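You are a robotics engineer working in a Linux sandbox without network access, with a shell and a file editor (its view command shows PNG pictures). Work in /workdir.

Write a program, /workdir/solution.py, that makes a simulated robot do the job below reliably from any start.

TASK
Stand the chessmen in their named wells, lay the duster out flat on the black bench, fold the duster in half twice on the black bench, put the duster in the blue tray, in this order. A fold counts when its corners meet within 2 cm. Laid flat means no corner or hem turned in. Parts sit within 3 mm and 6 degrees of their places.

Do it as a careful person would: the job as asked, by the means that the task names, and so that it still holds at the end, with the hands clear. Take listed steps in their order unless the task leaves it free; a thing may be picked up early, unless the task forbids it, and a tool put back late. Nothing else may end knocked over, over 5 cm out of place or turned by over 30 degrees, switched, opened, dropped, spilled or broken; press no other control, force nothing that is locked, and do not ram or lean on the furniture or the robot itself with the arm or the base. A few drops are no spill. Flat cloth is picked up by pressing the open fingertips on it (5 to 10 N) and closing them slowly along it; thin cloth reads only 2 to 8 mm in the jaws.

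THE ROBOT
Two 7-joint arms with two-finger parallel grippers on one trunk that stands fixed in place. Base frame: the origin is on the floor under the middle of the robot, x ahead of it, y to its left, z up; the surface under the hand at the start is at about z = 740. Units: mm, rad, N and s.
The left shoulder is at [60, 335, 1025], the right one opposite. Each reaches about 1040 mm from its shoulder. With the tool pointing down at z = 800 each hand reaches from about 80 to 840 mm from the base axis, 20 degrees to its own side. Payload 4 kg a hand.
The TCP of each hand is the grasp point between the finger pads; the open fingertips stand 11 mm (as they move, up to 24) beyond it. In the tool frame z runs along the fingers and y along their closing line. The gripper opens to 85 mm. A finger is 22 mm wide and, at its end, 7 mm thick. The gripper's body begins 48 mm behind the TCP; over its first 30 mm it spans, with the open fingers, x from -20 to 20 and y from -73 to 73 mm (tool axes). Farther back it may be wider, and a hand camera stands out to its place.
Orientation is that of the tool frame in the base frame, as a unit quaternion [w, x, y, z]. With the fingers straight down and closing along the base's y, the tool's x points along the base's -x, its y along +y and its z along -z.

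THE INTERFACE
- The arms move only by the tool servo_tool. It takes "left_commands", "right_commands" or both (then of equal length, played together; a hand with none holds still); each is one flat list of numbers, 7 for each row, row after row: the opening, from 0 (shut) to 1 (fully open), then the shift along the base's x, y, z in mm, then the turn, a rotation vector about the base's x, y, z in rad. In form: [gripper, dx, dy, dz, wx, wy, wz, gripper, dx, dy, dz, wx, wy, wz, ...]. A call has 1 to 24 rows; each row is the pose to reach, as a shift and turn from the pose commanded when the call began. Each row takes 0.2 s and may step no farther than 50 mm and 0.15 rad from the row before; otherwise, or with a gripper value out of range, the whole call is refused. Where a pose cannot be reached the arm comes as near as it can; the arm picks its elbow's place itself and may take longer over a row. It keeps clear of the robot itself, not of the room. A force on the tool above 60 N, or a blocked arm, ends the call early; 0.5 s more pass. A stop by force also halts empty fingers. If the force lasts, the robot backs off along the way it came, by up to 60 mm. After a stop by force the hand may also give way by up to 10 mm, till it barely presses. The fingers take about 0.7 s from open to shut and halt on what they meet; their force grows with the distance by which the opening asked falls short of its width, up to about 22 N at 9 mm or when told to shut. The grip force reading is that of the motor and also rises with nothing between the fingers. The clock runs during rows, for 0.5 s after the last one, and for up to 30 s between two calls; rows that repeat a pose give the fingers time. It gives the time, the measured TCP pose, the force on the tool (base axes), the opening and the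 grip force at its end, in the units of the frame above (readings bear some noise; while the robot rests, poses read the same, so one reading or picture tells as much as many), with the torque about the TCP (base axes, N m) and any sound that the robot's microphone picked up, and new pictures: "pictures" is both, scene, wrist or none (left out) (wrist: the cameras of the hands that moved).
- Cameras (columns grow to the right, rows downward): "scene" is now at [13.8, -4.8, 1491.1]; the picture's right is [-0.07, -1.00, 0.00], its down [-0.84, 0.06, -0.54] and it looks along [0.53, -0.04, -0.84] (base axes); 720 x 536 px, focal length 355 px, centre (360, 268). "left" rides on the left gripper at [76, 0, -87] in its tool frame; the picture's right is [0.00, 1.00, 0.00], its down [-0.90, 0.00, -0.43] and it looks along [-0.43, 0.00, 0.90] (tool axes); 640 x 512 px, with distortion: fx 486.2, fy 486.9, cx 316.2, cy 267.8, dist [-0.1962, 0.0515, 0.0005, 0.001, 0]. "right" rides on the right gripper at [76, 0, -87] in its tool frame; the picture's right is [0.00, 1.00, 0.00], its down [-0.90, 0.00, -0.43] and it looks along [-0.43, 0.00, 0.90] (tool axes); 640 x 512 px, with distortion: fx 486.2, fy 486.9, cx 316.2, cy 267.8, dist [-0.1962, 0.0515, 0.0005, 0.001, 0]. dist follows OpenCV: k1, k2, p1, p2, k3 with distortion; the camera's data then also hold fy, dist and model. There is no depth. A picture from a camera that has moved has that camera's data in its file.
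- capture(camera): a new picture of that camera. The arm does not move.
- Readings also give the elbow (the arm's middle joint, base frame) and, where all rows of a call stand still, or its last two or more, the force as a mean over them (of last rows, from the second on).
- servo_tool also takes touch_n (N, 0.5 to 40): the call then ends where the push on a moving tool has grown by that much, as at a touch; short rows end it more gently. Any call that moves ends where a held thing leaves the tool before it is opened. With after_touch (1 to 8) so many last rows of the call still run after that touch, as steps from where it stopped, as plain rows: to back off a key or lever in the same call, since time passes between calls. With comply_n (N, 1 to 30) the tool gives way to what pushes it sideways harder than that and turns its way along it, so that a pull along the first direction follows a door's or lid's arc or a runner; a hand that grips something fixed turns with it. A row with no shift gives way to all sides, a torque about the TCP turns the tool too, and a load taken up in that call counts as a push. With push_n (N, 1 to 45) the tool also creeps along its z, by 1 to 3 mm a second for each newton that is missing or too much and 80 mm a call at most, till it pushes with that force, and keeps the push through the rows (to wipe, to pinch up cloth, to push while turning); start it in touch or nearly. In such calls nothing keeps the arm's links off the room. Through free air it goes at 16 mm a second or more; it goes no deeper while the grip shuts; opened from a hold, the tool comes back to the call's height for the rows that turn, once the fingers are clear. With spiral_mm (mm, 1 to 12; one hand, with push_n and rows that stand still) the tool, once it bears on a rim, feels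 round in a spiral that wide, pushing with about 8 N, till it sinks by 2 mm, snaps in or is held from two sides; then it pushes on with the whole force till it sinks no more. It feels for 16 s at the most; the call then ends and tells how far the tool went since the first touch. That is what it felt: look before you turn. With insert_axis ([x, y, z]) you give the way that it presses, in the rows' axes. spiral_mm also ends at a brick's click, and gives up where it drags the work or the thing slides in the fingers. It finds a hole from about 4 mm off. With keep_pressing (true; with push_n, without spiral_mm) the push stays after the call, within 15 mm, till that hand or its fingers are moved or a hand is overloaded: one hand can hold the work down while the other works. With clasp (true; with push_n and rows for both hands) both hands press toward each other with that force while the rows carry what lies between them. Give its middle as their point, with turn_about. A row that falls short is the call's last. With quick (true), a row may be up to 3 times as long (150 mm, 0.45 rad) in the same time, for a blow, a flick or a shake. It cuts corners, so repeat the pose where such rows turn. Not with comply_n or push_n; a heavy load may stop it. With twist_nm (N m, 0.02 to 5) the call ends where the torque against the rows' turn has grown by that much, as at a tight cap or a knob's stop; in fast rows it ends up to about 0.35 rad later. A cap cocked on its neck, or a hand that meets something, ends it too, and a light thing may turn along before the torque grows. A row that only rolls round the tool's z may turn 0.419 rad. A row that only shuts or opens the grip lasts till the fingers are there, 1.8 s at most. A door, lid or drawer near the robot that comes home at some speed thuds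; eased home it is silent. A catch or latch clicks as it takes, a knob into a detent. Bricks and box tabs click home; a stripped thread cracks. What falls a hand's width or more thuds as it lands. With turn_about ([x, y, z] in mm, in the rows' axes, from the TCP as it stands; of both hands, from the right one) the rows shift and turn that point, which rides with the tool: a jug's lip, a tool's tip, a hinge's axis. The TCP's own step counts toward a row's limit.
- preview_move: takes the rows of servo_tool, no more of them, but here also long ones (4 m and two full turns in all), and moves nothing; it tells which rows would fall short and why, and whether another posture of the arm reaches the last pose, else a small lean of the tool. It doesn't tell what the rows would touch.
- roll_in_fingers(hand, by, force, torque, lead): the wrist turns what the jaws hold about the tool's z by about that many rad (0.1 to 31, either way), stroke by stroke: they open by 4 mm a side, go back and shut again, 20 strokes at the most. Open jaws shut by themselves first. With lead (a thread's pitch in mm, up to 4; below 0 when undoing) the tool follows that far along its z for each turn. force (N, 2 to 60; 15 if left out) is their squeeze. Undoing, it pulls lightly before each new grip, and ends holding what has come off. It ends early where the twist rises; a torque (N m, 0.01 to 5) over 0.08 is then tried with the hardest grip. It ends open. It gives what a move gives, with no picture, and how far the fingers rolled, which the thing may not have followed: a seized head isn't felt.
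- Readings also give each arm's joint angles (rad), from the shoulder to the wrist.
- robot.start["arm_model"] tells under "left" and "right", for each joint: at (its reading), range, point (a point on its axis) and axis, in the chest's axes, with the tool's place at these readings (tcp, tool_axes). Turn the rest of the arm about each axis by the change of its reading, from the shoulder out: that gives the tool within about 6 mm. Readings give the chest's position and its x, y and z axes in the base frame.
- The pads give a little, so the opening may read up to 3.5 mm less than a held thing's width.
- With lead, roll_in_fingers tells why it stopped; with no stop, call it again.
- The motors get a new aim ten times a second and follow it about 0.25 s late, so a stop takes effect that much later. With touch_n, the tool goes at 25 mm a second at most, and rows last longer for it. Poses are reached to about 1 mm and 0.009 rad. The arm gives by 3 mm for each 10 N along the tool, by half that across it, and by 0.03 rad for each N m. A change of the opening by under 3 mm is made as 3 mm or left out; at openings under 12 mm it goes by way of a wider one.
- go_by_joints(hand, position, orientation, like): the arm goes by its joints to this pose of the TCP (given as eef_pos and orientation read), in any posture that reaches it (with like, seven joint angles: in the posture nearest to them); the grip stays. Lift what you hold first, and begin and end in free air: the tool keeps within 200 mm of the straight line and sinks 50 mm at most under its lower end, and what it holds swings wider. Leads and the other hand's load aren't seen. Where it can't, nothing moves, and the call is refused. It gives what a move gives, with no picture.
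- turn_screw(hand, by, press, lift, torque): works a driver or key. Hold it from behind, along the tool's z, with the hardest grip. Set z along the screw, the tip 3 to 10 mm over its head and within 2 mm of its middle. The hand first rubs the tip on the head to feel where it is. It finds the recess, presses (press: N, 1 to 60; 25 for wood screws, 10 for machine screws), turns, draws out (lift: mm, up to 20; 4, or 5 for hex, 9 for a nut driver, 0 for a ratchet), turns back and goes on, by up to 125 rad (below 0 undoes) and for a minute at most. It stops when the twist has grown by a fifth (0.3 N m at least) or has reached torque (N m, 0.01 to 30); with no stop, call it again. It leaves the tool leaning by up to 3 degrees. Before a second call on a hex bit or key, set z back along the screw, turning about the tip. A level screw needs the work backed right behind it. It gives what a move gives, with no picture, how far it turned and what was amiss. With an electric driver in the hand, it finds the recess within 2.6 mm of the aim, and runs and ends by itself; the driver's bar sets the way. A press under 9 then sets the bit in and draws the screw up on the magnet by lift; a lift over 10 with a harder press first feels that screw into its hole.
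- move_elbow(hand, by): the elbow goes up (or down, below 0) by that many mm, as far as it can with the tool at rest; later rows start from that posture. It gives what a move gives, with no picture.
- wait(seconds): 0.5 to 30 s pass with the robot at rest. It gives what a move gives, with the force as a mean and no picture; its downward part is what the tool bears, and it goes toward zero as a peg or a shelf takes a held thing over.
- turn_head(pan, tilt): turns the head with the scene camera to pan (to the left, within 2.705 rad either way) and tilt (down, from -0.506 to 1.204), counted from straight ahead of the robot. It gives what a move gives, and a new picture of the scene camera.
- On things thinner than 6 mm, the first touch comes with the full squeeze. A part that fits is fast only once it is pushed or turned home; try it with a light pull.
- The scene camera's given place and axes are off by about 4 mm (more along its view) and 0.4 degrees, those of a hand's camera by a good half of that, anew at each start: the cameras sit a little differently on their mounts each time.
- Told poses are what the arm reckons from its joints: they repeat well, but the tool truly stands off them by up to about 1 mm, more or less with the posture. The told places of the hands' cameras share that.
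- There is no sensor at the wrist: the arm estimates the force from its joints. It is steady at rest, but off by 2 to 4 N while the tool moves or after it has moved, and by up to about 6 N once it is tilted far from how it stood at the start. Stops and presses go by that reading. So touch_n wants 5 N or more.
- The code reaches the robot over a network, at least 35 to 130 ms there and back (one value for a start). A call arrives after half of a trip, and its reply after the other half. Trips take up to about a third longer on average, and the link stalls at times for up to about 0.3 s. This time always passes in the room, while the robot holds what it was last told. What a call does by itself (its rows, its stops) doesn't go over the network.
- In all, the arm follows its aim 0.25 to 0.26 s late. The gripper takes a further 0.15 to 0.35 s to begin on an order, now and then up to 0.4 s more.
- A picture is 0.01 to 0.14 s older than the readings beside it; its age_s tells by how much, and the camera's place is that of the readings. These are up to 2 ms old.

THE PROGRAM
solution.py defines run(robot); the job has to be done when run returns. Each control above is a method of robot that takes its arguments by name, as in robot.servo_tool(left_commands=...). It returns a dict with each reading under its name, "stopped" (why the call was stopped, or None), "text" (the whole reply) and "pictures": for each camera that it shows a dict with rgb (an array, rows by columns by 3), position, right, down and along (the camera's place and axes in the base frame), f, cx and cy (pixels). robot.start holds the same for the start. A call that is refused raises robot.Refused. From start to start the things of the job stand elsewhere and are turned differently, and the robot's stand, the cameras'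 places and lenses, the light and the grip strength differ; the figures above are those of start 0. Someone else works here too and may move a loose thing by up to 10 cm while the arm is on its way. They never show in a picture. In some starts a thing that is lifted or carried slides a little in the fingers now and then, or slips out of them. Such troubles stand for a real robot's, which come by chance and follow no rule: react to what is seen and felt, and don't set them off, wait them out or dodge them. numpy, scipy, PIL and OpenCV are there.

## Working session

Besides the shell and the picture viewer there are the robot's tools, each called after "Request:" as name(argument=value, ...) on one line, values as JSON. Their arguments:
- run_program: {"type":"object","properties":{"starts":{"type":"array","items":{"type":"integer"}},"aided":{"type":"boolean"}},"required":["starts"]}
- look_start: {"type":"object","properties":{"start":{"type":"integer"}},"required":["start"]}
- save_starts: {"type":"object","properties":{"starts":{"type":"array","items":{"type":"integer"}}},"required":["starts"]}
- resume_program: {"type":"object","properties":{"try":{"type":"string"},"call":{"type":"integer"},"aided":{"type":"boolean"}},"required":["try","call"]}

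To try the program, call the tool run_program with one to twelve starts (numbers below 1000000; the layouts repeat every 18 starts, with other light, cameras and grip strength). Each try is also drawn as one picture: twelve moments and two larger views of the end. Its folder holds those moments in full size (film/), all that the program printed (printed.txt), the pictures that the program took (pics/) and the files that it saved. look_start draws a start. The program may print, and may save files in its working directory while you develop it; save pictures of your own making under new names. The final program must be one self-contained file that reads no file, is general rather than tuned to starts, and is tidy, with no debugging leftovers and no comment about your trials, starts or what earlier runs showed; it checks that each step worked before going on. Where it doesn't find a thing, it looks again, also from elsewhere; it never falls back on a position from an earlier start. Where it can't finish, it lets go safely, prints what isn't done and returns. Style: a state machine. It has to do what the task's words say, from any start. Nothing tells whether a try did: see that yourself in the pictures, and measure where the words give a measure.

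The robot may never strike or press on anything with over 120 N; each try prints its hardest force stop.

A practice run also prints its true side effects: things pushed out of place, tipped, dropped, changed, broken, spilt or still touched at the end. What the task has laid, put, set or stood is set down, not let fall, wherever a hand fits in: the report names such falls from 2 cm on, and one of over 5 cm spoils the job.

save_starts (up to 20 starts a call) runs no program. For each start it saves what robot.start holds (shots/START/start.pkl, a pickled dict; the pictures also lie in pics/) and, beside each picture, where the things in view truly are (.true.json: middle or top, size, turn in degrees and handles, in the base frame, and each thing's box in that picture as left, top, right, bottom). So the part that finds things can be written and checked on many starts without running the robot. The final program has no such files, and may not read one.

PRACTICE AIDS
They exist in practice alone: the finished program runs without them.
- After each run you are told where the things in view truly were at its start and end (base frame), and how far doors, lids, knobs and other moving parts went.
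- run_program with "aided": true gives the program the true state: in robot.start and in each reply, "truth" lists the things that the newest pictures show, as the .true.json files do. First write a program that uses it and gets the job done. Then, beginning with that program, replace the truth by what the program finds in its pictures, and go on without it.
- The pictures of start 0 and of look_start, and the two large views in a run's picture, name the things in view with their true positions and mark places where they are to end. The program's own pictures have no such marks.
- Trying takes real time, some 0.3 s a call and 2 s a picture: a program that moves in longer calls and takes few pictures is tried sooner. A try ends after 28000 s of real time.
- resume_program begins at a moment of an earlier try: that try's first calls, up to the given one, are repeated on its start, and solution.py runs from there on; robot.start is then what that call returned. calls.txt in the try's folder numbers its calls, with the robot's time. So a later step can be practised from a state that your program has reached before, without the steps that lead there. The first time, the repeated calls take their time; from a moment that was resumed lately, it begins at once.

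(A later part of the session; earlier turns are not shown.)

```bash
cd /workdir; ls dev src runs | head -150; wc -l src/*.py
```

```text
dev:
__pycache__
bench_red.py
brief.py
build.sh
cl.py
crops.py
dbg.py
e.py
e_chess.py
e_drop.py
e_flat.py
e_fold.py
e_full.py
ed.py
flat.pkl
layouts.py
lib.py
lint.py
mont.py
scans.py
seq.py
show.sh
slides.py
src_v1
src_v2
src_v3
src_v4
src_v5
t.py
t2.py
t3.py
t_face.py
t_face2.py
t_flat.py
t_flat2.py
t_off.py
t_pieces.py
t_pinch.py
t_plan.py
t_plan2.py
t_stand.py
tips.py
wr.py
x.py
x14.py
x4.py
x7.py
xf.py
xlib.py

runs:
002_start13
003_start0
004_start0
005_start2
006_start2
007_start2
008_start10
008_start2
008_start7
008_start9
009_start2
010_start2
010_start7
011_start14
011_start15
011_start2
011_start4
011_start6
011_start9
012_start7
013_start7
014_start7
015_start7
016_start7
017_start7
018_start7
019_start7
020_start14
020_start2
021_start7
022_start7
023_start7
024_start10
024_start14
024_start2
024_start4
024_start6
024_start9
025_start14
026_start14
027_start14
028_start14
029_start14
030_start14
031_start0
031_start10
031_start14
031_start15
031_start2
031_start4
031_start6
031_start9
032_start14
033_start0
033_start10
033_start14
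033_start15
033_start2
033_start4
033_start6
033_start9
034_start0
034_start10
034_start14
034_start15
034_start2
034_start20
034_start22
034_start27
034_start28
034_start4
034_start6
034_start9
035_start0
035_start10
035_start14
035_start15
035_start2
035_start20
035_start24
035_start27
035_start32
035_start4
035_start6
035_start9
036_start4
037_start4
038_start4
039_start4
040_start4
041_start4
042_start4
043_start4
044_start4
045_start4
046_start13
046_start5
047_start1
    77 src/a_head.py
   207 src/b_arm.py
    63 src/c_view.py
   102 src/d_colour.py
   234 src/e_chess.py
   199 src/f_stand.py
   123 src/g_hand.py
   226 src/h_duster.py
   172 src/j_workplace.py
   448 src/k_chessjob.py
   748 src/m_clothjob.py
   100 src/z_job.py
  2699 total
```

```bash
cd /workdir; cat dev/brief.py; python3 dev/brief.py 050
```

```text
import re,sys,glob,json,numpy as np
# one line per run: states of the cloth part, setbacks
for f in sorted(glob.glob(f'runs/{sys.argv[1]}_start*/log.txt'),key=lambda f:int(f.split('start')[1].split('/')[0])):
    out=[]; st=''
    for l in open(f):
        w=l.split()
        if not w: continue
        if w[0]=='STATE':
            st=w[1]
            if st in('first_fold','second_fold','put_in_tray','move_duster','find_duster'): out.append({'first_fold':'F1','second_fold':'F2','put_in_tray':'TRAY','move_duster':'mv','find_duster':'find'}[st]+(f'@{float(w[3]):.0f}' if st=='find_duster' else ''))
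        elif w[0]=='spread': out.append(w[3])
        elif w[0]=='scan' and w[1]!='by':
            m=re.search(r'\[\[.*\]\]',l); C=np.array(json.loads(m.group())) if m else None; a=float(w[3])
            if out and out[-1] in('F1','F2','TRAY') and C is not None:
                D=np.linalg.norm(C[:,None]-C,axis=2); out[-1]+='('+(f'{np.sort(D,1)[:,1].max():.0f}' if out[-1]=='F1' else f'{D.max():.0f}')+')'
            else: out.append(f'{a*100:.0f}')
        elif w[0]=='untidy': u=max(json.loads(re.search(r'\[.*?\]',l).group())); out[-1]+=f'u{u:.1f}' if u<2 else ''
        elif w[0]=='SETBACK': out.append('!'+st+':'+re.sub(r"SETBACK Setback\(.(the )?|.\) t [0-9.]* call",'',l.strip()).replace('hand did not arrive','')[-48:]+'!')
    print(f[9:-8],' '.join(out)[:int(sys.argv[2]) if len(sys.argv)>2 else 420])
start4 18 24 find@313 24 cc- 47 46 CH+ !spread:; the commanded pose is now the measured one 317! find@466 21 c+ 31 cc+ 65 64 HC- 96 CC- 49 CH+ 43 42 HH- 96 CC- 102u0.6 F1(14)u0.6 F2(60)u1.4 c+ 36 cc- 77 CH+ 83 82 CH- 101u0.6 F1(28)u0.4 F2(118) cc- 32 31 cc- 59 HC+ 98 98u1.0 F1(11)u1.4 CH- 32 30 c+ 33 cc- 95 CC+ 100 CC- 102u1.4 CC- 103u1.1 CC- 103 CC- 102u0.7 F1(16)u0.9 F2(31)u1.3 c+ 30 29 cc- 36 34 cc- 47 47 HC+ 52 51 cc- 9
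start6 20 find@269 20 cc- !spread:right : out of reach 241! find@358 21 cc- 36 34 c+ 37 cc- 42 41 c+ 55 c+ 51 cc- 75 HC+ 95 95 CC- 102u0.7 F1(15)u0.9 F2(20)u0.6 TRAY(40) mv 35 cc- 55 CH+ 96 97u1.7 CC- 103u0.6 F1 !first_fold:; the commanded pose is now the measured one 739! find@1294 23 cc- 32 31 cc- 30 29 HC+ 78 78 CC+ 100u1.1 CC- 102u0.9 F1(21)u0.4 F2(65)u0.4 TRAY(81) mv 25 cc- 57 56 hh+ 62 61 HH- 94 CC+ 102u0.8 F1(15)u0.6
start9 21 find@262 20 cc- !spread:right : out of reach 242! find@352 30 cc- 50 46 cc+ 81 CC- 103u0.6 F1(4)u0.4 F2(78) c+ 26 26 c+ 53 CH+ 37 cc- 52 52 HC+ 100 CC- 100u1.1 CC- 102u0.8 F1(12)u1.2 CC- 65 CC+ 92 CC- 104u0.5 F1(8)u1.2 CC- 103u0.5 F1(9)u0.7 F2(60)u1.8 c+ 26 27 cc+ 29 29 HH+ 35 35 HC+ 79 CC- 102u0.9 F1(10)u0.5 F2(46)u1.0 TRAY(50)u1.6 mv 32 cc- 28 25 cc+ 37 36 c+ 31 cc+ 49 HC- 50 49 CC- 97 CC+ 102u0.6 F1(5)u0.6 F2(1
```

```bash
cd /workdir; python3 dev/brief.py 050 3000; cat src/a_head.py src/b_arm.py
```

```text
start4 18 24 find@313 24 cc- 47 46 CH+ !spread:; the commanded pose is now the measured one 317! find@466 21 c+ 31 cc+ 65 64 HC- 96 CC- 49 CH+ 43 42 HH- 96 CC- 102u0.6 F1(14)u0.6 F2(60)u1.4 c+ 36 cc- 77 CH+ 83 82 CH- 101u0.6 F1(28)u0.4 F2(118) cc- 32 31 cc- 59 HC+ 98 98u1.0 F1(11)u1.4 CH- 32 30 c+ 33 cc- 95 CC+ 100 CC- 102u1.4 CC- 103u1.1 CC- 103 CC- 102u0.7 F1(16)u0.9 F2(31)u1.3 c+ 30 29 cc- 36 34 cc- 47 47 HC+ 52 51 cc- 95u1.6 CC+ 97u1.2 CC- 101u1.1 CC- 102u1.1 CC- 100u0.9 F1(12)u1.0 CC- 66 CC- 101u1.1 CC-
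start6 20 find@269 20 cc- !spread:right : out of reach 241! find@358 21 cc- 36 34 c+ 37 cc- 42 41 c+ 55 c+ 51 cc- 75 HC+ 95 95 CC- 102u0.7 F1(15)u0.9 F2(20)u0.6 TRAY(40) mv 35 cc- 55 CH+ 96 97u1.7 CC- 103u0.6 F1 !first_fold:; the commanded pose is now the measured one 739! find@1294 23 cc- 32 31 cc- 30 29 HC+ 78 78 CC+ 100u1.1 CC- 102u0.9 F1(21)u0.4 F2(65)u0.4 TRAY(81) mv 25 cc- 57 56 hh+ 62 61 HH- 94 CC+ 102u0.8 F1(15)u0.6 F2(51)u1.3 c+ 32 cc- 42 42 CH+ 64 64 CC- 51 CC+ 84 CC- 102u0.6 F1 !first_fold: the commanded pose is now the measured one 1436! find@2607 21 cc- 31 31 cc- 28 28 cc- 36 36 CH+
start9 21 find@262 20 cc- !spread:right : out of reach 242! find@352 30 cc- 50 46 cc+ 81 CC- 103u0.6 F1(4)u0.4 F2(78) c+ 26 26 c+ 53 CH+ 37 cc- 52 52 HC+ 100 CC- 100u1.1 CC- 102u0.8 F1(12)u1.2 CC- 65 CC+ 92 CC- 104u0.5 F1(8)u1.2 CC- 103u0.5 F1(9)u0.7 F2(60)u1.8 c+ 26 27 cc+ 29 29 HH+ 35 35 HC+ 79 CC- 102u0.9 F1(10)u0.5 F2(46)u1.0 TRAY(50)u1.6 mv 32 cc- 28 25 cc+ 37 36 c+ 31 cc+ 49 HC- 50 49 CC- 97 CC+ 102u0.6 F1(5)u0.6 F2(124) c+ 26 26 c+ 35 cc+ 45 45 cc- 61 HC+
"""Stand the chessmen in their wells, then lay out, fold and put away the duster.

Units are mm, rad and N, in the robot's base frame. The job is a state machine (class Job);
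every state looks before it acts and checks its own result.
"""
import contextlib
import itertools

import cv2
import numpy as np
from scipy import ndimage
from scipy.optimize import least_squares, linear_sum_assignment
from scipy.spatial.transform import Rotation

UP = np.array([0.0, 0.0, 1.0])
BENCH_Z = 740.0


class Setback(Exception):
    """A step did not work; the state machine looks again and retries."""


# ---------------------------------------------------------------- geometry

def unit(v):
    v = np.asarray(v, float)
    return v / max(np.linalg.norm(v), 1e-9)


def wrap(angle, period=2 * np.pi):
    return (angle + period / 2) % period - period / 2


def heading(angle):
    return np.array([np.cos(angle), np.sin(angle)])


def bearing(v):
    return float(np.arctan2(v[1], v[0]))


def left_of(v):
    return np.array([-v[1], v[0]])


def at_height(xy, z):
    """Points in the plane, lifted to height z."""
    xy = np.asarray(xy, float)[..., :2]
    return np.concatenate([xy, np.broadcast_to(z, xy.shape[:-1])[..., None]], -1)


def turn(rotvec):
    return Rotation.from_rotvec(rotvec).as_matrix()


def turn_z(angle):
    return turn([0.0, 0.0, angle])


def rotvec_of(matrix):
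    return Rotation.from_matrix(matrix).as_rotvec()


TOOL_DOWN = np.diag([-1.0, 1.0, -1.0])


def tool_frame(yaw, lean=0.0):
    """Fingers down, the camera looking toward `yaw`; `lean` swings the fingers that way too."""
    return turn_z(yaw) @ TOOL_DOWN @ turn([0.0, -lean, 0.0])


def swing_and_yaw(frame):
    """Splits a tool frame into a swing away from straight down and a yaw."""
    axis = np.cross(-UP, frame[:, 2])
    swing = unit(axis) * np.arctan2(np.linalg.norm(axis), -frame[2, 2])
    return swing, bearing(-(turn(-swing) @ frame)[:, 0])


# ---------------------------------------------------------------- arms

FULL_OPENING = 85.0
UPPER_ARM, FOREARM, WRIST_TO_TCP = 421.0, 314.4, 309.5
ROWS_PER_CALL = 20


def fingertip_reach(opening):
    """How far the fingertips stand beyond the TCP at this opening."""
    return np.interp(opening, [0, 20, 43, 65, 85], [24.0, 23.6, 21.6, 17.5, 11.0])


class Arm:
    """One arm: its readings, what it can reach, and straight paths for it."""

    def __init__(self, body, name):
        self.body, self.name = body, name
        self.side = 1 if name == 'left' else -1
        self.shoulder = np.array([60.0, 335.0 * self.side, 1025.0])
        self.grip = min(self.opening, FULL_OPENING)

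    def reading(self, key):
        return np.array(self.body.readings[f'{self.name}_{key}'], float)

    @property
    def position(self):
        return self.reading('eef_pos')

    @property
    def frame(self):
        return Rotation.from_quat(np.roll(self.reading('orientation'), -1)).as_matrix()

    @property
    def opening(self):
        return float(self.reading('opening'))

    @property
    def fingertips(self):
        return self.position + fingertip_reach(self.opening) * self.frame[:, 2]

    @property
    def roll(self):
        return np.pi - self.side * self.reading('joint angles')[6]

    def posture(self, position, frame):
        """With the elbow up: shoulder-to-wrist span, wrist bend, wrist roll (0..2 pi), and the
        upper arm's bearing and rise."""
        reach = np.asarray(position, float) - WRIST_TO_TCP * frame[:, 2] - self.shoulder
        span = np.linalg.norm(reach)
        cos_rise = (UPPER_ARM ** 2 + span ** 2 - FOREARM ** 2) / (2 * UPPER_ARM * span)
        rise = np.arccos(np.clip(cos_rise, -1, 1)) + np.arcsin(reach[2] / span)
        elbow = UPPER_ARM * np.append(np.cos(rise) * unit(reach[:2]), np.sin(rise))
        forearm = unit(reach - elbow)
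        hinge = unit(np.cross(forearm, frame[:, 2]))
        bend = np.arccos(np.clip(forearm @ frame[:, 2], -1, 1))
        roll = np.arctan2(-hinge @ frame[:, 0], hinge @ frame[:, 1]) % (2 * np.pi)
        return span, bend, roll, bearing(reach), rise

    def can_reach(self, position, frame):
        span, bend, roll, _, _ = self.posture(position, frame)
        return 256 < span < 718 and 0.25 < bend < 1.95 and abs(roll - np.pi) < 2.85

    def strain(self, position, frame):
        """Zero for an easy pose, one at the limit of a joint; an upright upper arm adds a little."""
        span, bend, roll, _, rise = self.posture(position, frame)
        return max(0, (span - 640) / 75, (330 - span) / 70, (bend - 1.6) / 0.35, (0.6 - bend) / 0.35,
                   (abs(roll - np.pi) - 1.9) / 0.8, min((rise - 1.25) / 0.35, 0.7))

    def high_elbow(self, position, frame):
        _, _, _, toward, rise = self.posture(position, frame)
        return self.shoulder + UPPER_ARM * np.append(np.cos(rise) * heading(toward), np.sin(rise))

    def links(self, position, frame):
        """Points along the arm and the hand, and at the camera, with the elbow up."""
        elbow = self.high_elbow(position, frame)
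        wrist, steps = position - WRIST_TO_TCP * frame[:, 2], np.linspace(0, 1, 9)[:, None]
        bumps = position + np.array([(50, 0, -105), (45, 0, -160), (0, 25, -70), (0, -25, -70)]) @ frame.T
        return np.concatenate([elbow + 0.5 * steps[::2] * (self.shoulder - elbow), elbow + steps * (wrist - elbow),
                               wrist + 0.7 * steps * (position - wrist), bumps])

    def raise_elbow(self):
        """Swings the elbow up, out of the other arm's way, if it has drifted aside."""
        if np.linalg.norm(self.reading('elbow') - self.high_elbow(self.position, self.frame)) > 45:
            before=self.reading('elbow') #DBG
            self.body.call('move_elbow', hand=self.name, by=150)
            flog('  elbow',self.name,before,self.reading('elbow'),self.high_elbow(self.position, self.frame)) #DBG

    def straighten(self):
        """Brings the elbow back up if the arm has wound itself into an odd posture."""
        joints = self.reading('joint angles')
        span, bend, roll, toward, rise = self.posture(self.position, self.frame)
        if max(abs(joints[0] + self.side * toward), abs(joints[2]), abs(joints[4])) > 1.3:
            elbow = np.arccos(np.clip((span ** 2 - UPPER_ARM ** 2 - FOREARM ** 2) / (2 * UPPER_ARM * FOREARM), -1, 1))
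            like = [-self.side * toward, np.pi / 2 - rise, 0, elbow, 0, bend, self.side * (np.pi - roll)]
            flog('straighten',self.name,joints,np.array(like)) #DBG
            self.body.call('go_by_joints', hand=self.name, position=self.position.tolist(),
                           orientation=self.reading('orientation').tolist(), like=[float(q) for q in like])

    def path(self, waypoints, step=45.0, start=None):
        """Rows (grip, position, frame) through waypoints (position, frame), either may be None.

        The wrist turns the way round that keeps its last joint in range.
        """
        position, frame, roll = self.position if start is None else start, self.frame, self.roll
        swing, yaw = swing_and_yaw(frame)
        toward = bearing(position - WRIST_TO_TCP * frame[:, 2] - self.reading('elbow'))
        rows = []
        for goal, goal_frame in waypoints:
            goal = position if goal is None else np.asarray(goal, float)
            keep_frame = goal_frame is None
            goal_frame = frame if keep_frame else goal_frame
            goal_swing, goal_yaw = swing_and_yaw(goal_frame)
            _, _, goal_roll, goal_toward, _ = self.posture(goal, goal_frame)
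            expected = 0.0 if keep_frame else goal_roll - roll + wrap(goal_toward - toward)
            yaw_change = expected + wrap(goal_yaw - yaw - expected)
            swing_change = np.linalg.norm(goal_swing - swing)
            count = int(np.ceil(max(np.linalg.norm(goal - position) / step,
                                    (abs(yaw_change) + swing_change) / 0.14, 1)))
            for t in np.arange(1, count + 1) / count:
                between = turn(swing + t * (goal_swing - swing)) @ tool_frame(yaw + t * yaw_change)
                rows.append((self.grip, position + t * (goal - position), between))
            roll += yaw_change - wrap(goal_toward - toward)
            position, frame, swing, yaw, toward = goal, goal_frame, goal_swing, goal_yaw, goal_toward
        return rows

    def move(self, *waypoints, step=45.0, grip=None):
        if grip is not None:
            self.grip = grip
        self.body.play({self: self.path(waypoints, step)})

    def shift(self, by, step=45.0, **options):
        """A straight move relative to the commanded pose. Tells whether it was stopped."""
        count = int(np.clip(np.ceil(np.linalg.norm(by) / step), 1, 24))
        rows = [[self.grip / FULL_OPENING, *np.multiply(by, (k + 1) / count), 0, 0, 0]
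                for k in range(count)]
        return self.body.servo({self: rows}, **options)

    def set_grip(self, opening, rows=1, **options):
        steps = np.linspace(self.grip, opening, rows + 1)[1:]
        self.grip = opening
        self.body.servo({self: [[g / FULL_OPENING, 0, 0, 0, 0, 0, 0] for g in steps]}, **options)


class Body:
    """The robot: both arms, the head and the cameras."""

    def __init__(self, robot):
        self.robot = robot
        self.readings = dict(robot.start)
        self.left, self.right = Arm(self, 'left'), Arm(self, 'right')
        self.arms = (self.left, self.right)
        self.mount_errors = {}

    def call(self, control, **arguments):
        try:
            reply = getattr(self.robot, control)(**arguments)
        except self.robot.Refused as refusal:
            raise Setback(f'{control} was refused: {refusal}') from refusal
        self.readings.update(reply)
        trace(self,control,arguments) #DBG
        return reply

    def servo(self, rows_by_arm, **options):
        commands = {f'{arm.name}_commands': [float(v) for row in rows for v in row]
                    for arm, rows in rows_by_arm.items()}
        return bool(self.call('servo_tool', **commands, **options)['stopped'])

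    def play(self, paths, tolerance=8.0):
        """Plays the arms' paths together, and raises a Setback if one does not get there."""
        count = max(len(path) for path in paths.values())
        bases = {arm: (arm.position, arm.frame) for arm in paths}
        for first in range(0, count, ROWS_PER_CALL):
            rows = {arm: [] for arm in paths}
            for arm, path in paths.items():
                origin, origin_frame = bases[arm]
                for k in range(first, min(first + ROWS_PER_CALL, count)):
                    grip, position, frame = path[min(k, len(path) - 1)]
                    rows[arm].append([grip / FULL_OPENING, *(position - origin),
                                      *rotvec_of(frame @ origin_frame.T)])
                arm.grip, bases[arm] = grip, (position, frame)
            stopped = self.servo(rows)
            for arm, (position, frame) in bases.items():
                if (np.linalg.norm(arm.position - position) > tolerance
                        or np.linalg.norm(rotvec_of(frame @ arm.frame.T)) > 0.08):
                    why = self.readings['stopped'] if stopped else 'out of reach'
                    flog('short',arm.name,arm.position,position,rotvec_of(frame @ arm.frame.T)*57,arm.reading('joint angles'),self.readings['stopped']) #DBG
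                    raise Setback(f'the {arm.name} hand did not arrive: {why}')

    def other(self, arm):
        return self.left if arm is self.right else self.right

    def gap_between(self, poses):
        """How near the middle lines of the two arms come, given a pose for each."""
        left, right = (arm.links(*poses[arm]) for arm in self.arms)
        return np.linalg.norm(left[:, None] - right, axis=2).min()

    def look(self, camera):
        picture = self.call('capture', camera=camera)['pictures'][camera]
        return View(picture, self.mount_errors.get(camera))

    def aim_head(self, point):
        """Turns the head toward a point and returns its view."""
        pan = bearing(point)
        tilt = min(np.arctan2(1490.0 - point[2], np.hypot(point[0], point[1])), 1.2)
        return View(self.call('turn_head', pan=pan, tilt=float(tilt))['pictures']['scene'])
```

```bash
cd /workdir; sed -n 1,400p src/m_clothjob.py
```

```text
# ---------------------------------------------------------------- handling the duster

PRESS = 7.0
SCAN_HEIGHT, SCAN_RADIUS = 440.0, 95.0
CAMERA_TILT = 0.445
UPRIGHT = np.zeros(3)
TRAY_STANCES = ((0.9, 340), (2.4, 300), (3.9, 340), (5.4, 270))


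class Hold:
    """Where and how a hand pinches the duster."""

    def __init__(self, arm, place, body, opening, pleat=None, step=0.0):
        self.arm, self.place, self.opening = arm, np.array(place, float), opening
        self.body = body          # the way from the fingers into the cloth
        self.pleat = body if pleat is None else pleat
        self.yaw = bearing(self.pleat)
        self.turn = 0.0           # how far the hand turns before it lets go
        self.step = step          # how much higher the inner finger stands, where the outer one is on the bench

    def pose(self, rise=0.0):
        """The hand over the hold; far out it leans, in the way that keeps both fingertips level."""
        for lean in (0, 0.1, -0.1, 0.2, -0.2, 0.3, -0.3):
            frame = turn(at_height(-left_of(self.body) * self.step / self.opening, 0)) @ tool_frame(self.yaw, lean)
            position = at_height(self.place, BENCH_Z + 11 * abs(lean) + self.step)
            position -= fingertip_reach(self.opening) * frame[:, 2]
            if np.linalg.norm(position + 110 * UP - WRIST_TO_TCP * frame[:, 2] - self.arm.shoulder) < 712:
                break
        return position + rise * UP, frame

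    def leaning(self, tip, lean, opening=0.0):
        """The hand with its fingertips at `tip`, the fingers swung toward the cloth's body."""
        frame = turn(at_height(-lean * left_of(self.body), 0)) @ tool_frame(self.yaw)
        return tip - fingertip_reach(opening) * frame[:, 2], frame

    def giving_way(self, middle):
        """The shift during the pinch that keeps the inner finger as far from `middle` as it was."""
        if self.step:
            return self.body * self.opening / 2
        toward = unit(middle - self.place)
        room = max(np.linalg.norm(middle - self.place) - 62, 0)
        return toward * min(abs(toward @ left_of(self.pleat)) * self.opening / 2, room)

    def spreading(self, frame, forward, outward):
        """Steps (opening, shift) in which the jaws open and move on, so that the cloth stays taut."""
        ways = np.array([forward, outward])
        shares = np.abs(ways @ frame[:2, 1])
        steps = [(opening, shares * opening / 2) for opening in np.linspace(14, self.opening, 4)]
        steps += [(self.opening, shares * self.opening / 2 + further) for further in ((7, 2), (14, 4), (21, 6))]
        return [(opening, at_height(gone @ ways, 0)) for opening, gone in steps]


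def fingertip_pose(arm, tip, frame):
    """The shut hand's pose with its fingertips at `tip`, leaning from `frame` only as far as reach demands."""
    axis = np.cross(-UP, at_height(unit(tip[:2] - arm.shoulder[:2]), 0))
    for swing in itertools.chain([0], *((a, -a) for a in np.radians(np.arange(2, 62, 2)))):
        leaning = turn(swing * axis) @ frame
        position = tip - fingertip_reach(0) * leaning[:, 2] + 11 * abs(leaning[2, 0]) * UP
        if 280 < np.linalg.norm(position - WRIST_TO_TCP * leaning[:, 2] - arm.shoulder) < 695:
            break
    return position, leaning


class Carry:
    """One hold, or two (left, right) that are moved like the ends of a bar.

    A station is the bar's middle, the fingertips' height over the bench, the share of the
    bar's swing and of the hands' turns that is done, and the hands' lean.
    """

    def __init__(self, holds, swing=0.0):
        self.holds, self.swing = holds, swing
        self.arms = [hold.arm for hold in holds]
        self.width = np.linalg.norm(holds[0].place - holds[-1].place)

    @property
    def middle(self):
        return (self.holds[0].place + self.holds[-1].place) / 2

    def bar(self, share=1.0):
        return heading(bearing(self.holds[0].place - self.holds[-1].place) + share * self.swing)

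    def end(self, hold):
        return 0 if len(self.holds) == 1 else 1 if hold is self.holds[0] else -1

    def poses(self, hold, stations):
        half = self.end(hold) * self.width / 2
        return [fingertip_pose(hold.arm, at_height(middle + half * self.bar(share), BENCH_Z + rise),
                               turn(lean) @ tool_frame(hold.yaw + share * hold.turn))
                for middle, rise, share, lean in stations]

    def ways(self, stations):
        return {hold.arm: self.poses(hold, stations) for hold in self.holds}

    def follow_hands(self):
        """Takes the holds' places, and the width between them, from where the fingertips are."""
        for hold in self.holds:
            hold.place = hold.arm.fingertips[:2]
        self.width = np.linalg.norm(self.holds[0].place - self.holds[-1].place)

    def rising(self, goal, rise):
        """Stations that lift what is held and bring it over a place."""
        return [(self.middle + gone * (goal - self.middle), 30 + climbed * (rise - 30), gone, UPRIGHT)
                for climbed, gone in ((0.5, 0), (0.8, 0.15), (0.95, 0.4), (1, 0.7), (1, 1))]


def middle_of(places):
    return (places.min(0) + places.max(0)) / 2


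def find_front_edge(view):
    """The x of the bench's front edge: its lit top begins behind its shaded face."""
    plan = Plan((170, -240), (450, 240), 2.0)
    shade = np.log(np.median(plan.of(view, view.rgb[..., 2]), 1) + 5)
    return plan.points[ndimage.gaussian_filter1d(shade, 1.5, order=1).argmax(), 0, 0] + 8


class Handling(Workplace):
    """Ways to look at the duster, to pinch it, to carry it and to let it go."""

    def __init__(self, robot):
        super().__init__(robot)
        self.lane = self.shape = None

    def measure_tray(self, stances):
        """Looks at the tray with the right hand's camera; returns the views that agree on it."""
        arm, views = self.right, []
        for view, _ in self.overviews((480, -250)):
            tray = search_tray(view)
            if tray:
                break
        else:
            raise Setback('the tray is not to be seen')
        self.tray, arm.grip = tray, FULL_OPENING
        for roll, distance in stances:
            yaws = bearing(tray.centre - arm.shoulder[:2]) + roll + np.array([0, 0.3, -0.3, 0.6, -0.6])
            poses = self.look_poses(arm, tray.place((0, 0)), distance, 0.2, yaws, lean=-0.2)
            if poses:
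                self.travel(arm, *poses[0][1:])
                view = self.body.look('right')
                seen = PlateView(Tray, view, fingers_in(view, arm))
                found = seen.fit(search_tray(view) or tray, (14, 7, 4, 2, 1.5), free_height=3)
                flog('tray view',found.pose,found.support,len(seen.which)) #DBG
                if found.support > 0.6:
                    if np.linalg.norm(found.centre - tray.centre) > 20:
                        views = []
                    self.tray = tray = found
                    views.append(seen)
        return views

    def calibrate_on_tray(self):
        """Measures the tray from all round, and with it the right hand camera's mounting."""
        views = self.measure_tray(TRAY_STANCES)
        if len(views) < 3:
            raise Setback('the tray could not be measured')
        self.body.mount_errors['right'], self.tray, _ = calibrate_camera(views, self.tray)
        flog('tray',self.body.mount_errors['right'][:3],np.degrees(self.body.mount_errors['right'][3:])*10,self.tray.pose,'front',self.front) #DBG

    def choose_lane(self):
        """Finds a clear place for the flat duster, with a run-up behind it."""
        front = self.front
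        square = Plan((-SIDE / 2, -SIDE / 2), (SIDE / 2 + 1, SIDE / 2 + 1), SIDE / 10).points.reshape(-1, 2)
        run_up = Plan((SIDE / 2, -SIDE / 2), (330, SIDE / 2 + 1), SIDE / 10).points.reshape(-1, 2)
        best = (np.inf, None)
        for pose in itertools.product(front + np.arange(176, 275, 14), np.arange(-250, 100, 7),
                                      np.radians([-15, -8, 0, 8])):
            lane = Plate(*pose)
            lying, swept = lane.place(square, BENCH_Z), lane.place(run_up, BENCH_Z)
            gaps = [self.tray.distance(lying).min() * 1.5, self.stand.distance(lying).min(),
                    self.stand.distance(swept).min() + 15, (lying[:, 0].min() - front) * 1.5,
                    *(np.linalg.norm(lying[:, :2] - place, axis=1).min() - 30 for place in self.loose_places())]
            cost = np.sum(np.exp(-np.array(gaps) / 25)) + (abs(pose[1] + 40) + 4 * abs(pose[0] - 470)) / 2000 + abs(pose[2]) / 3
            if cost < best[0]:
                best = (cost, lane)
        self.lane = lane = best[1]
        lane.front, lane.back = (front - lane.centre[0]) - abs(np.tan(lane.yaw)) * SIDE / 2, 330.0
        if self.leaflet:
            local = lane.local(self.leaflet.points)
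            lane.back = min([lane.back, *local[np.abs(local[:, 1]) < SIDE / 2 + 15, 0] - 20])
        flog('lane',lane.pose,np.degrees(lane.yaw),lane.front,lane.back,best[0]) #DBG

    def spot_duster(self):
        """Rough places on the duster, by the head camera."""
        for view, _ in self.overviews((480, -40)):
            for pixels in blobs(yellow_mask(view), 150):
                places = view.on_plane(pixels, BENCH_Z + 10)[:, :2]
                if BENCH_PLAN.holds(places.mean(0)):
                    return places
        raise Setback('the duster is not to be seen')

    def stand_by(self, arm):
        """The pose where a hand waits, clear of the duster and of the other hand's view."""
        position = np.array([450.0, -70.0 + 450.0 * arm.side, 1000.0])
        return position, tool_frame(bearing(arm.shoulder - position), -0.2)

    def scan(self, centre):
        """Looks down on the duster from four places with a hand camera."""
        options = []
        for arm, yaw in itertools.product(self.body.arms, np.arange(24) * np.pi / 12):
            poses = []
            for corner in range(4):
                aside = at_height(SCAN_RADIUS * heading(yaw + np.pi / 4 + corner * np.pi / 2), 0)
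                frame = turn(np.cross(UP, aside) / SCAN_HEIGHT) @ tool_frame(yaw + 0.12 * (corner - 1.5), -CAMERA_TILT)
                eye = at_height(centre + 38 * heading(yaw), BENCH_Z + SCAN_HEIGHT) + aside
                poses.append((eye - frame @ CAMERA_IN_TOOL, frame))
            cost = max(arm.strain(*pose) for pose in poses) + 0.05 * self.effort(arm, *poses[0])
            cost += 0.15 * abs(np.cos(2 * yaw))
            options.append((cost + 10 * (arm.name not in self.body.mount_errors), arm, poses))
        cost, arm, poses = min(options, key=lambda option: option[0])
        other = self.body.other(arm)
        flog('scan by',arm.name,cost) #DBG
        arm.grip = FULL_OPENING
        away = other.path([self.stand_by(other)])
        self.body.play({arm: arm.path([(None, None)] * min(len(away) - 1, 3) + poses[:1]), other: away})
        other.straighten()
        self.shape = Shape(self.look_from(arm, poses), centre)
        arm.straighten()
        dump(self, centre) #DBG
        return self.shape

    def look_from(self, arm, poses):
        views, hidden = [], []
        for pose in poses:
            if np.linalg.norm(pose[0] - arm.position) > 5:
                arm.move(pose)
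            views.append(self.body.look(arm.name))
            hidden.append(fingers_in(views[-1], arm))
        self.last_views=views,hidden #DBG
        return Stereo(views, hidden)

    def examine_at(self, centre):
        """Scans the duster where it should be, and looks for it afresh if it is not there."""
        try:
            if np.linalg.norm(self.scan(centre).centre - centre) > 70:
                self.scan(self.shape.centre)
        except Setback:
            self.scan(middle_of(self.spot_duster()))
        return self.shape

    def hand_risk(self, arm, poses, obstacles):
        """How hard it is for an arm to pass through these poses; infinite if it cannot."""
        rolls = [arm.posture(*pose)[2] for pose in poses]
        strain = max(arm.strain(*pose) for pose in poses)
        if strain > 1.05 or np.abs(np.diff(rolls)).max() > 2:
            return np.inf
        gap = min(hand_clearance(*pose, 26, obstacles) for pose in poses)
        return np.inf if gap < 6 else 1.5 * strain ** 2 + 3 / gap

    def arrange(self, carry, stations, turns):
        """Gives each hand its best yaw and turn (cost, angle) for the stations; tells the cost."""
        obstacles, choices = self.obstacles(), []
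        for hold, options in zip(carry.holds, turns):
            choices.append([])
            for hold.yaw in bearing(hold.pleat) + np.array([0, np.pi]):
                if hold.place[0] < self.front + 32 or hand_clearance(*hold.pose(), hold.opening, obstacles) < 7:
                    continue
                for cost, hold.turn in options:
                    poses = [hold.pose(), hold.pose(110), *carry.poses(hold, stations)]
                    cost += self.hand_risk(hold.arm, poses, obstacles)
                    if cost < np.inf:
                        choices[-1].append((cost, hold.yaw, hold.turn, poses))
                        break
        best = (np.inf, ())
        for choice in itertools.product(*choices):
            cost = sum(option[0] for option in choice)
            if len(choice) > 1 and cost < best[0]:
                gap = min(self.body.gap_between(dict(zip(carry.arms, pair)))
                          for pair in zip(choice[0][3], choice[1][3]))
                cost += np.inf if gap < 104 else max(150 - gap, 0) / 30
            best = min(best, (cost, choice), key=lambda option: option[0])
        for hold, (_, yaw, angle, _) in zip(carry.holds, best[1]):
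            hold.yaw, hold.turn = yaw, angle
        return best[0]

    def glide(self, ways, step=30.0):
        """Moves the hands in step through their waypoints (position, frame)."""
        paths = {arm: [(arm.grip, arm.position, arm.frame)] for arm in ways}
        for goals in zip(*ways.values()):
            legs = [(path, goal - path[-1][1], rotvec_of(frame @ path[-1][2].T))
                    for path, (goal, frame) in zip(paths.values(), goals)]
            count = int(np.ceil(max(max(np.linalg.norm(shift) / step, np.linalg.norm(rotvec) / 0.13, 1)
                                    for _, shift, rotvec in legs)))
            for path, shift, rotvec in legs:
                grip, position, frame = path[-1]
                path += [(grip, position + t * shift, turn(t * rotvec) @ frame)
                         for t in np.arange(1, count + 1) / count]
        self.body.play({arm: path[1:] for arm, path in paths.items()}, tolerance=12)

    def press(self, holds, force=PRESS):
        self.body.servo({h.arm: [[h.arm.grip / FULL_OPENING, 0, 0, 0, 0, 0, 0]] * 8 for h in holds},
                        push_n=force)

    def hover(self, holds, poses):
        """Brings the open hands to poses over their holds, and makes sure that the duster is still there."""
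        for arm in self.body.arms:
            if all(hold.arm is not arm for hold in holds):
                self.travel(arm, *self.stand_by(arm))
        for hold, pose in sorted(zip(holds, poses), key=lambda pair: np.linalg.norm(pair[0].arm.position - pair[1][0])):
            hold.arm.grip = hold.opening
            self.travel(hold.arm, *pose)
            if len(holds) > 1:
                hold.arm.raise_elbow()
        view = self.body.look(hold.arm.name)
        if self.shape.has_moved(view, fingers_in(view, hold.arm) | arms_in(view, [self.body.other(hold.arm)])):
            raise Setback('the duster is not where it was')

    def pinch(self, holds, middle):
        """Presses the open fingertips on the cloth and closes them along it.

        Meanwhile each hand gives way toward `middle`, so that two do not pull at each other.
        """
        for hold in holds:
            hold.arm.grip = hold.opening
        self.glide({h.arm: [h.pose(35)] for h in holds})
        self.glide({h.arm: [h.pose(6)] for h in holds}, 10)
        self.press(holds)
        count, rows = int(max(hold.opening for hold in holds) / 9), {}
        for hold in holds:
            openings, way = [*np.linspace(hold.opening, 15, count)[1:], 0], hold.giving_way(middle)
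            rows[hold.arm] = [[o / FULL_OPENING, *way * (1 - o / hold.opening), 0, 0, 0, 0] for o in openings]
            hold.arm.grip = 0.0
        self.body.servo(rows, push_n=PRESS)
        self.body.servo({h.arm: [[0, 0, 0, rise, 0, 0, 0] for rise in (6, 14, 22, 30)] for h in holds})
        for h in holds: flog('  pinched',h.arm.name,h.place,h.opening,h.arm.opening) #DBG

    def take_up(self, holds):
        """Pinches at all the holds, deeper in the cloth where it fails."""
        missing, middle = holds, np.mean([hold.place for hold in holds], 0)
        for _ in range(3):
            self.pinch(missing, middle)
            missing = [hold for hold in holds if hold.arm.opening < 1.4]
            if not missing:
                return
            for hold in missing:
                hold.place, hold.opening = hold.place + (3 if hold.step else 6) * hold.body, hold.opening + 7
                hold.arm.set_grip(hold.opening)
        raise Setback('the duster could not be pinched')

    def pick_up(self, carry):
        self.hover(carry.holds, [hold.pose(110) for hold in carry.holds])
        self.take_up(carry.holds)
        carry.follow_hands()

    def check_grip(self, carry):
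        if min(arm.opening for arm in carry.arms) < 0.9:
            raise Setback('the duster slipped from the fingers')

    def tension(self):
        bar = unit(self.left.position - self.right.position)
        return (self.right.reading('contact_force') - self.left.reading('contact_force')) @ bar / 2

    def stretch(self, carry, widest):
        """Draws the hands apart, step by step, until the cloth between them is just taut."""
        for _ in range(30):
            apart = self.left.position - self.right.position
            carry.width, tension = np.linalg.norm(apart), self.tension()
            if tension > 3.2 or carry.width > widest:
                break
            self.body.servo({arm: [[0, *3 * arm.side * unit(apart), 0, 0, 0]] for arm in carry.arms})
            self.check_grip(carry)
        flog('  stretched',carry.width,tension,self.left.opening,self.right.opening) #DBG
        carry.width -= max(tension - 2.5, 0)

    def shake(self, carry):
        swing = at_height(45 * left_of(carry.bar()), 0)
        rows = [[0, *(k * swing), 0, 0, 0] for k in (1, 1, -1, -1, 1, 1, -1, -1, 0, 0, 0, 0, 0)]
        self.body.servo({arm: rows for arm in carry.arms}, quick=True)

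    def unpinch(self, carry, forward):
        """Presses the fingertips down and opens them, which spreads the pleat again."""
        self.press(carry.holds, 5.0)
        rows = {}
        for hold in carry.holds:
            steps = hold.spreading(hold.arm.frame, forward, carry.end(hold) * carry.bar())
            rows[hold.arm] = [[opening / FULL_OPENING, *shift, 0, 0, 0] for opening, shift in steps]
            hold.arm.grip = hold.opening
        self.body.servo(rows, push_n=5.0)
        self.body.servo({arm: [[arm.grip / FULL_OPENING, 0, 0, rise, 0, 0, 0]
                               for rise in (10, 25, 60, 100, 140)] for arm in carry.arms})

    def fit_in(self, carry, laying, forward):
        """Shifts the stations aside, and narrows the hands if need be, till they have room to let go."""
        obstacles = self.obstacles()

        def room(hold, stations):
            poses = carry.poses(hold, stations)
            position, frame = poses[-1]
            opening, shift = hold.spreading(frame, forward, carry.end(hold) * carry.bar())[-1]
            passing = min(hand_clearance(a + t * (b - a), frame, 0, obstacles)
                          for (a, _), (b, _) in zip(poses, poses[1:]) for t in (0.3, 0.6, 1))
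            return min(passing, hand_clearance(position + shift, frame, opening, obstacles))

        for carry.width in carry.width - np.array([0, 10, 20, 35, 50]) * (carry.width > 200):
            for aside in (0, 7, -7, 14, -14, 21, -21, 30, -30):
                stations = [(middle + aside * self.lane.axes[:, 1], *rest) for middle, *rest in laying]
                if min(room(hold, stations[-4:]) for hold in carry.holds) > 7:
                    flog('  fit in',aside,carry.width) #DBG
                    return stations
```

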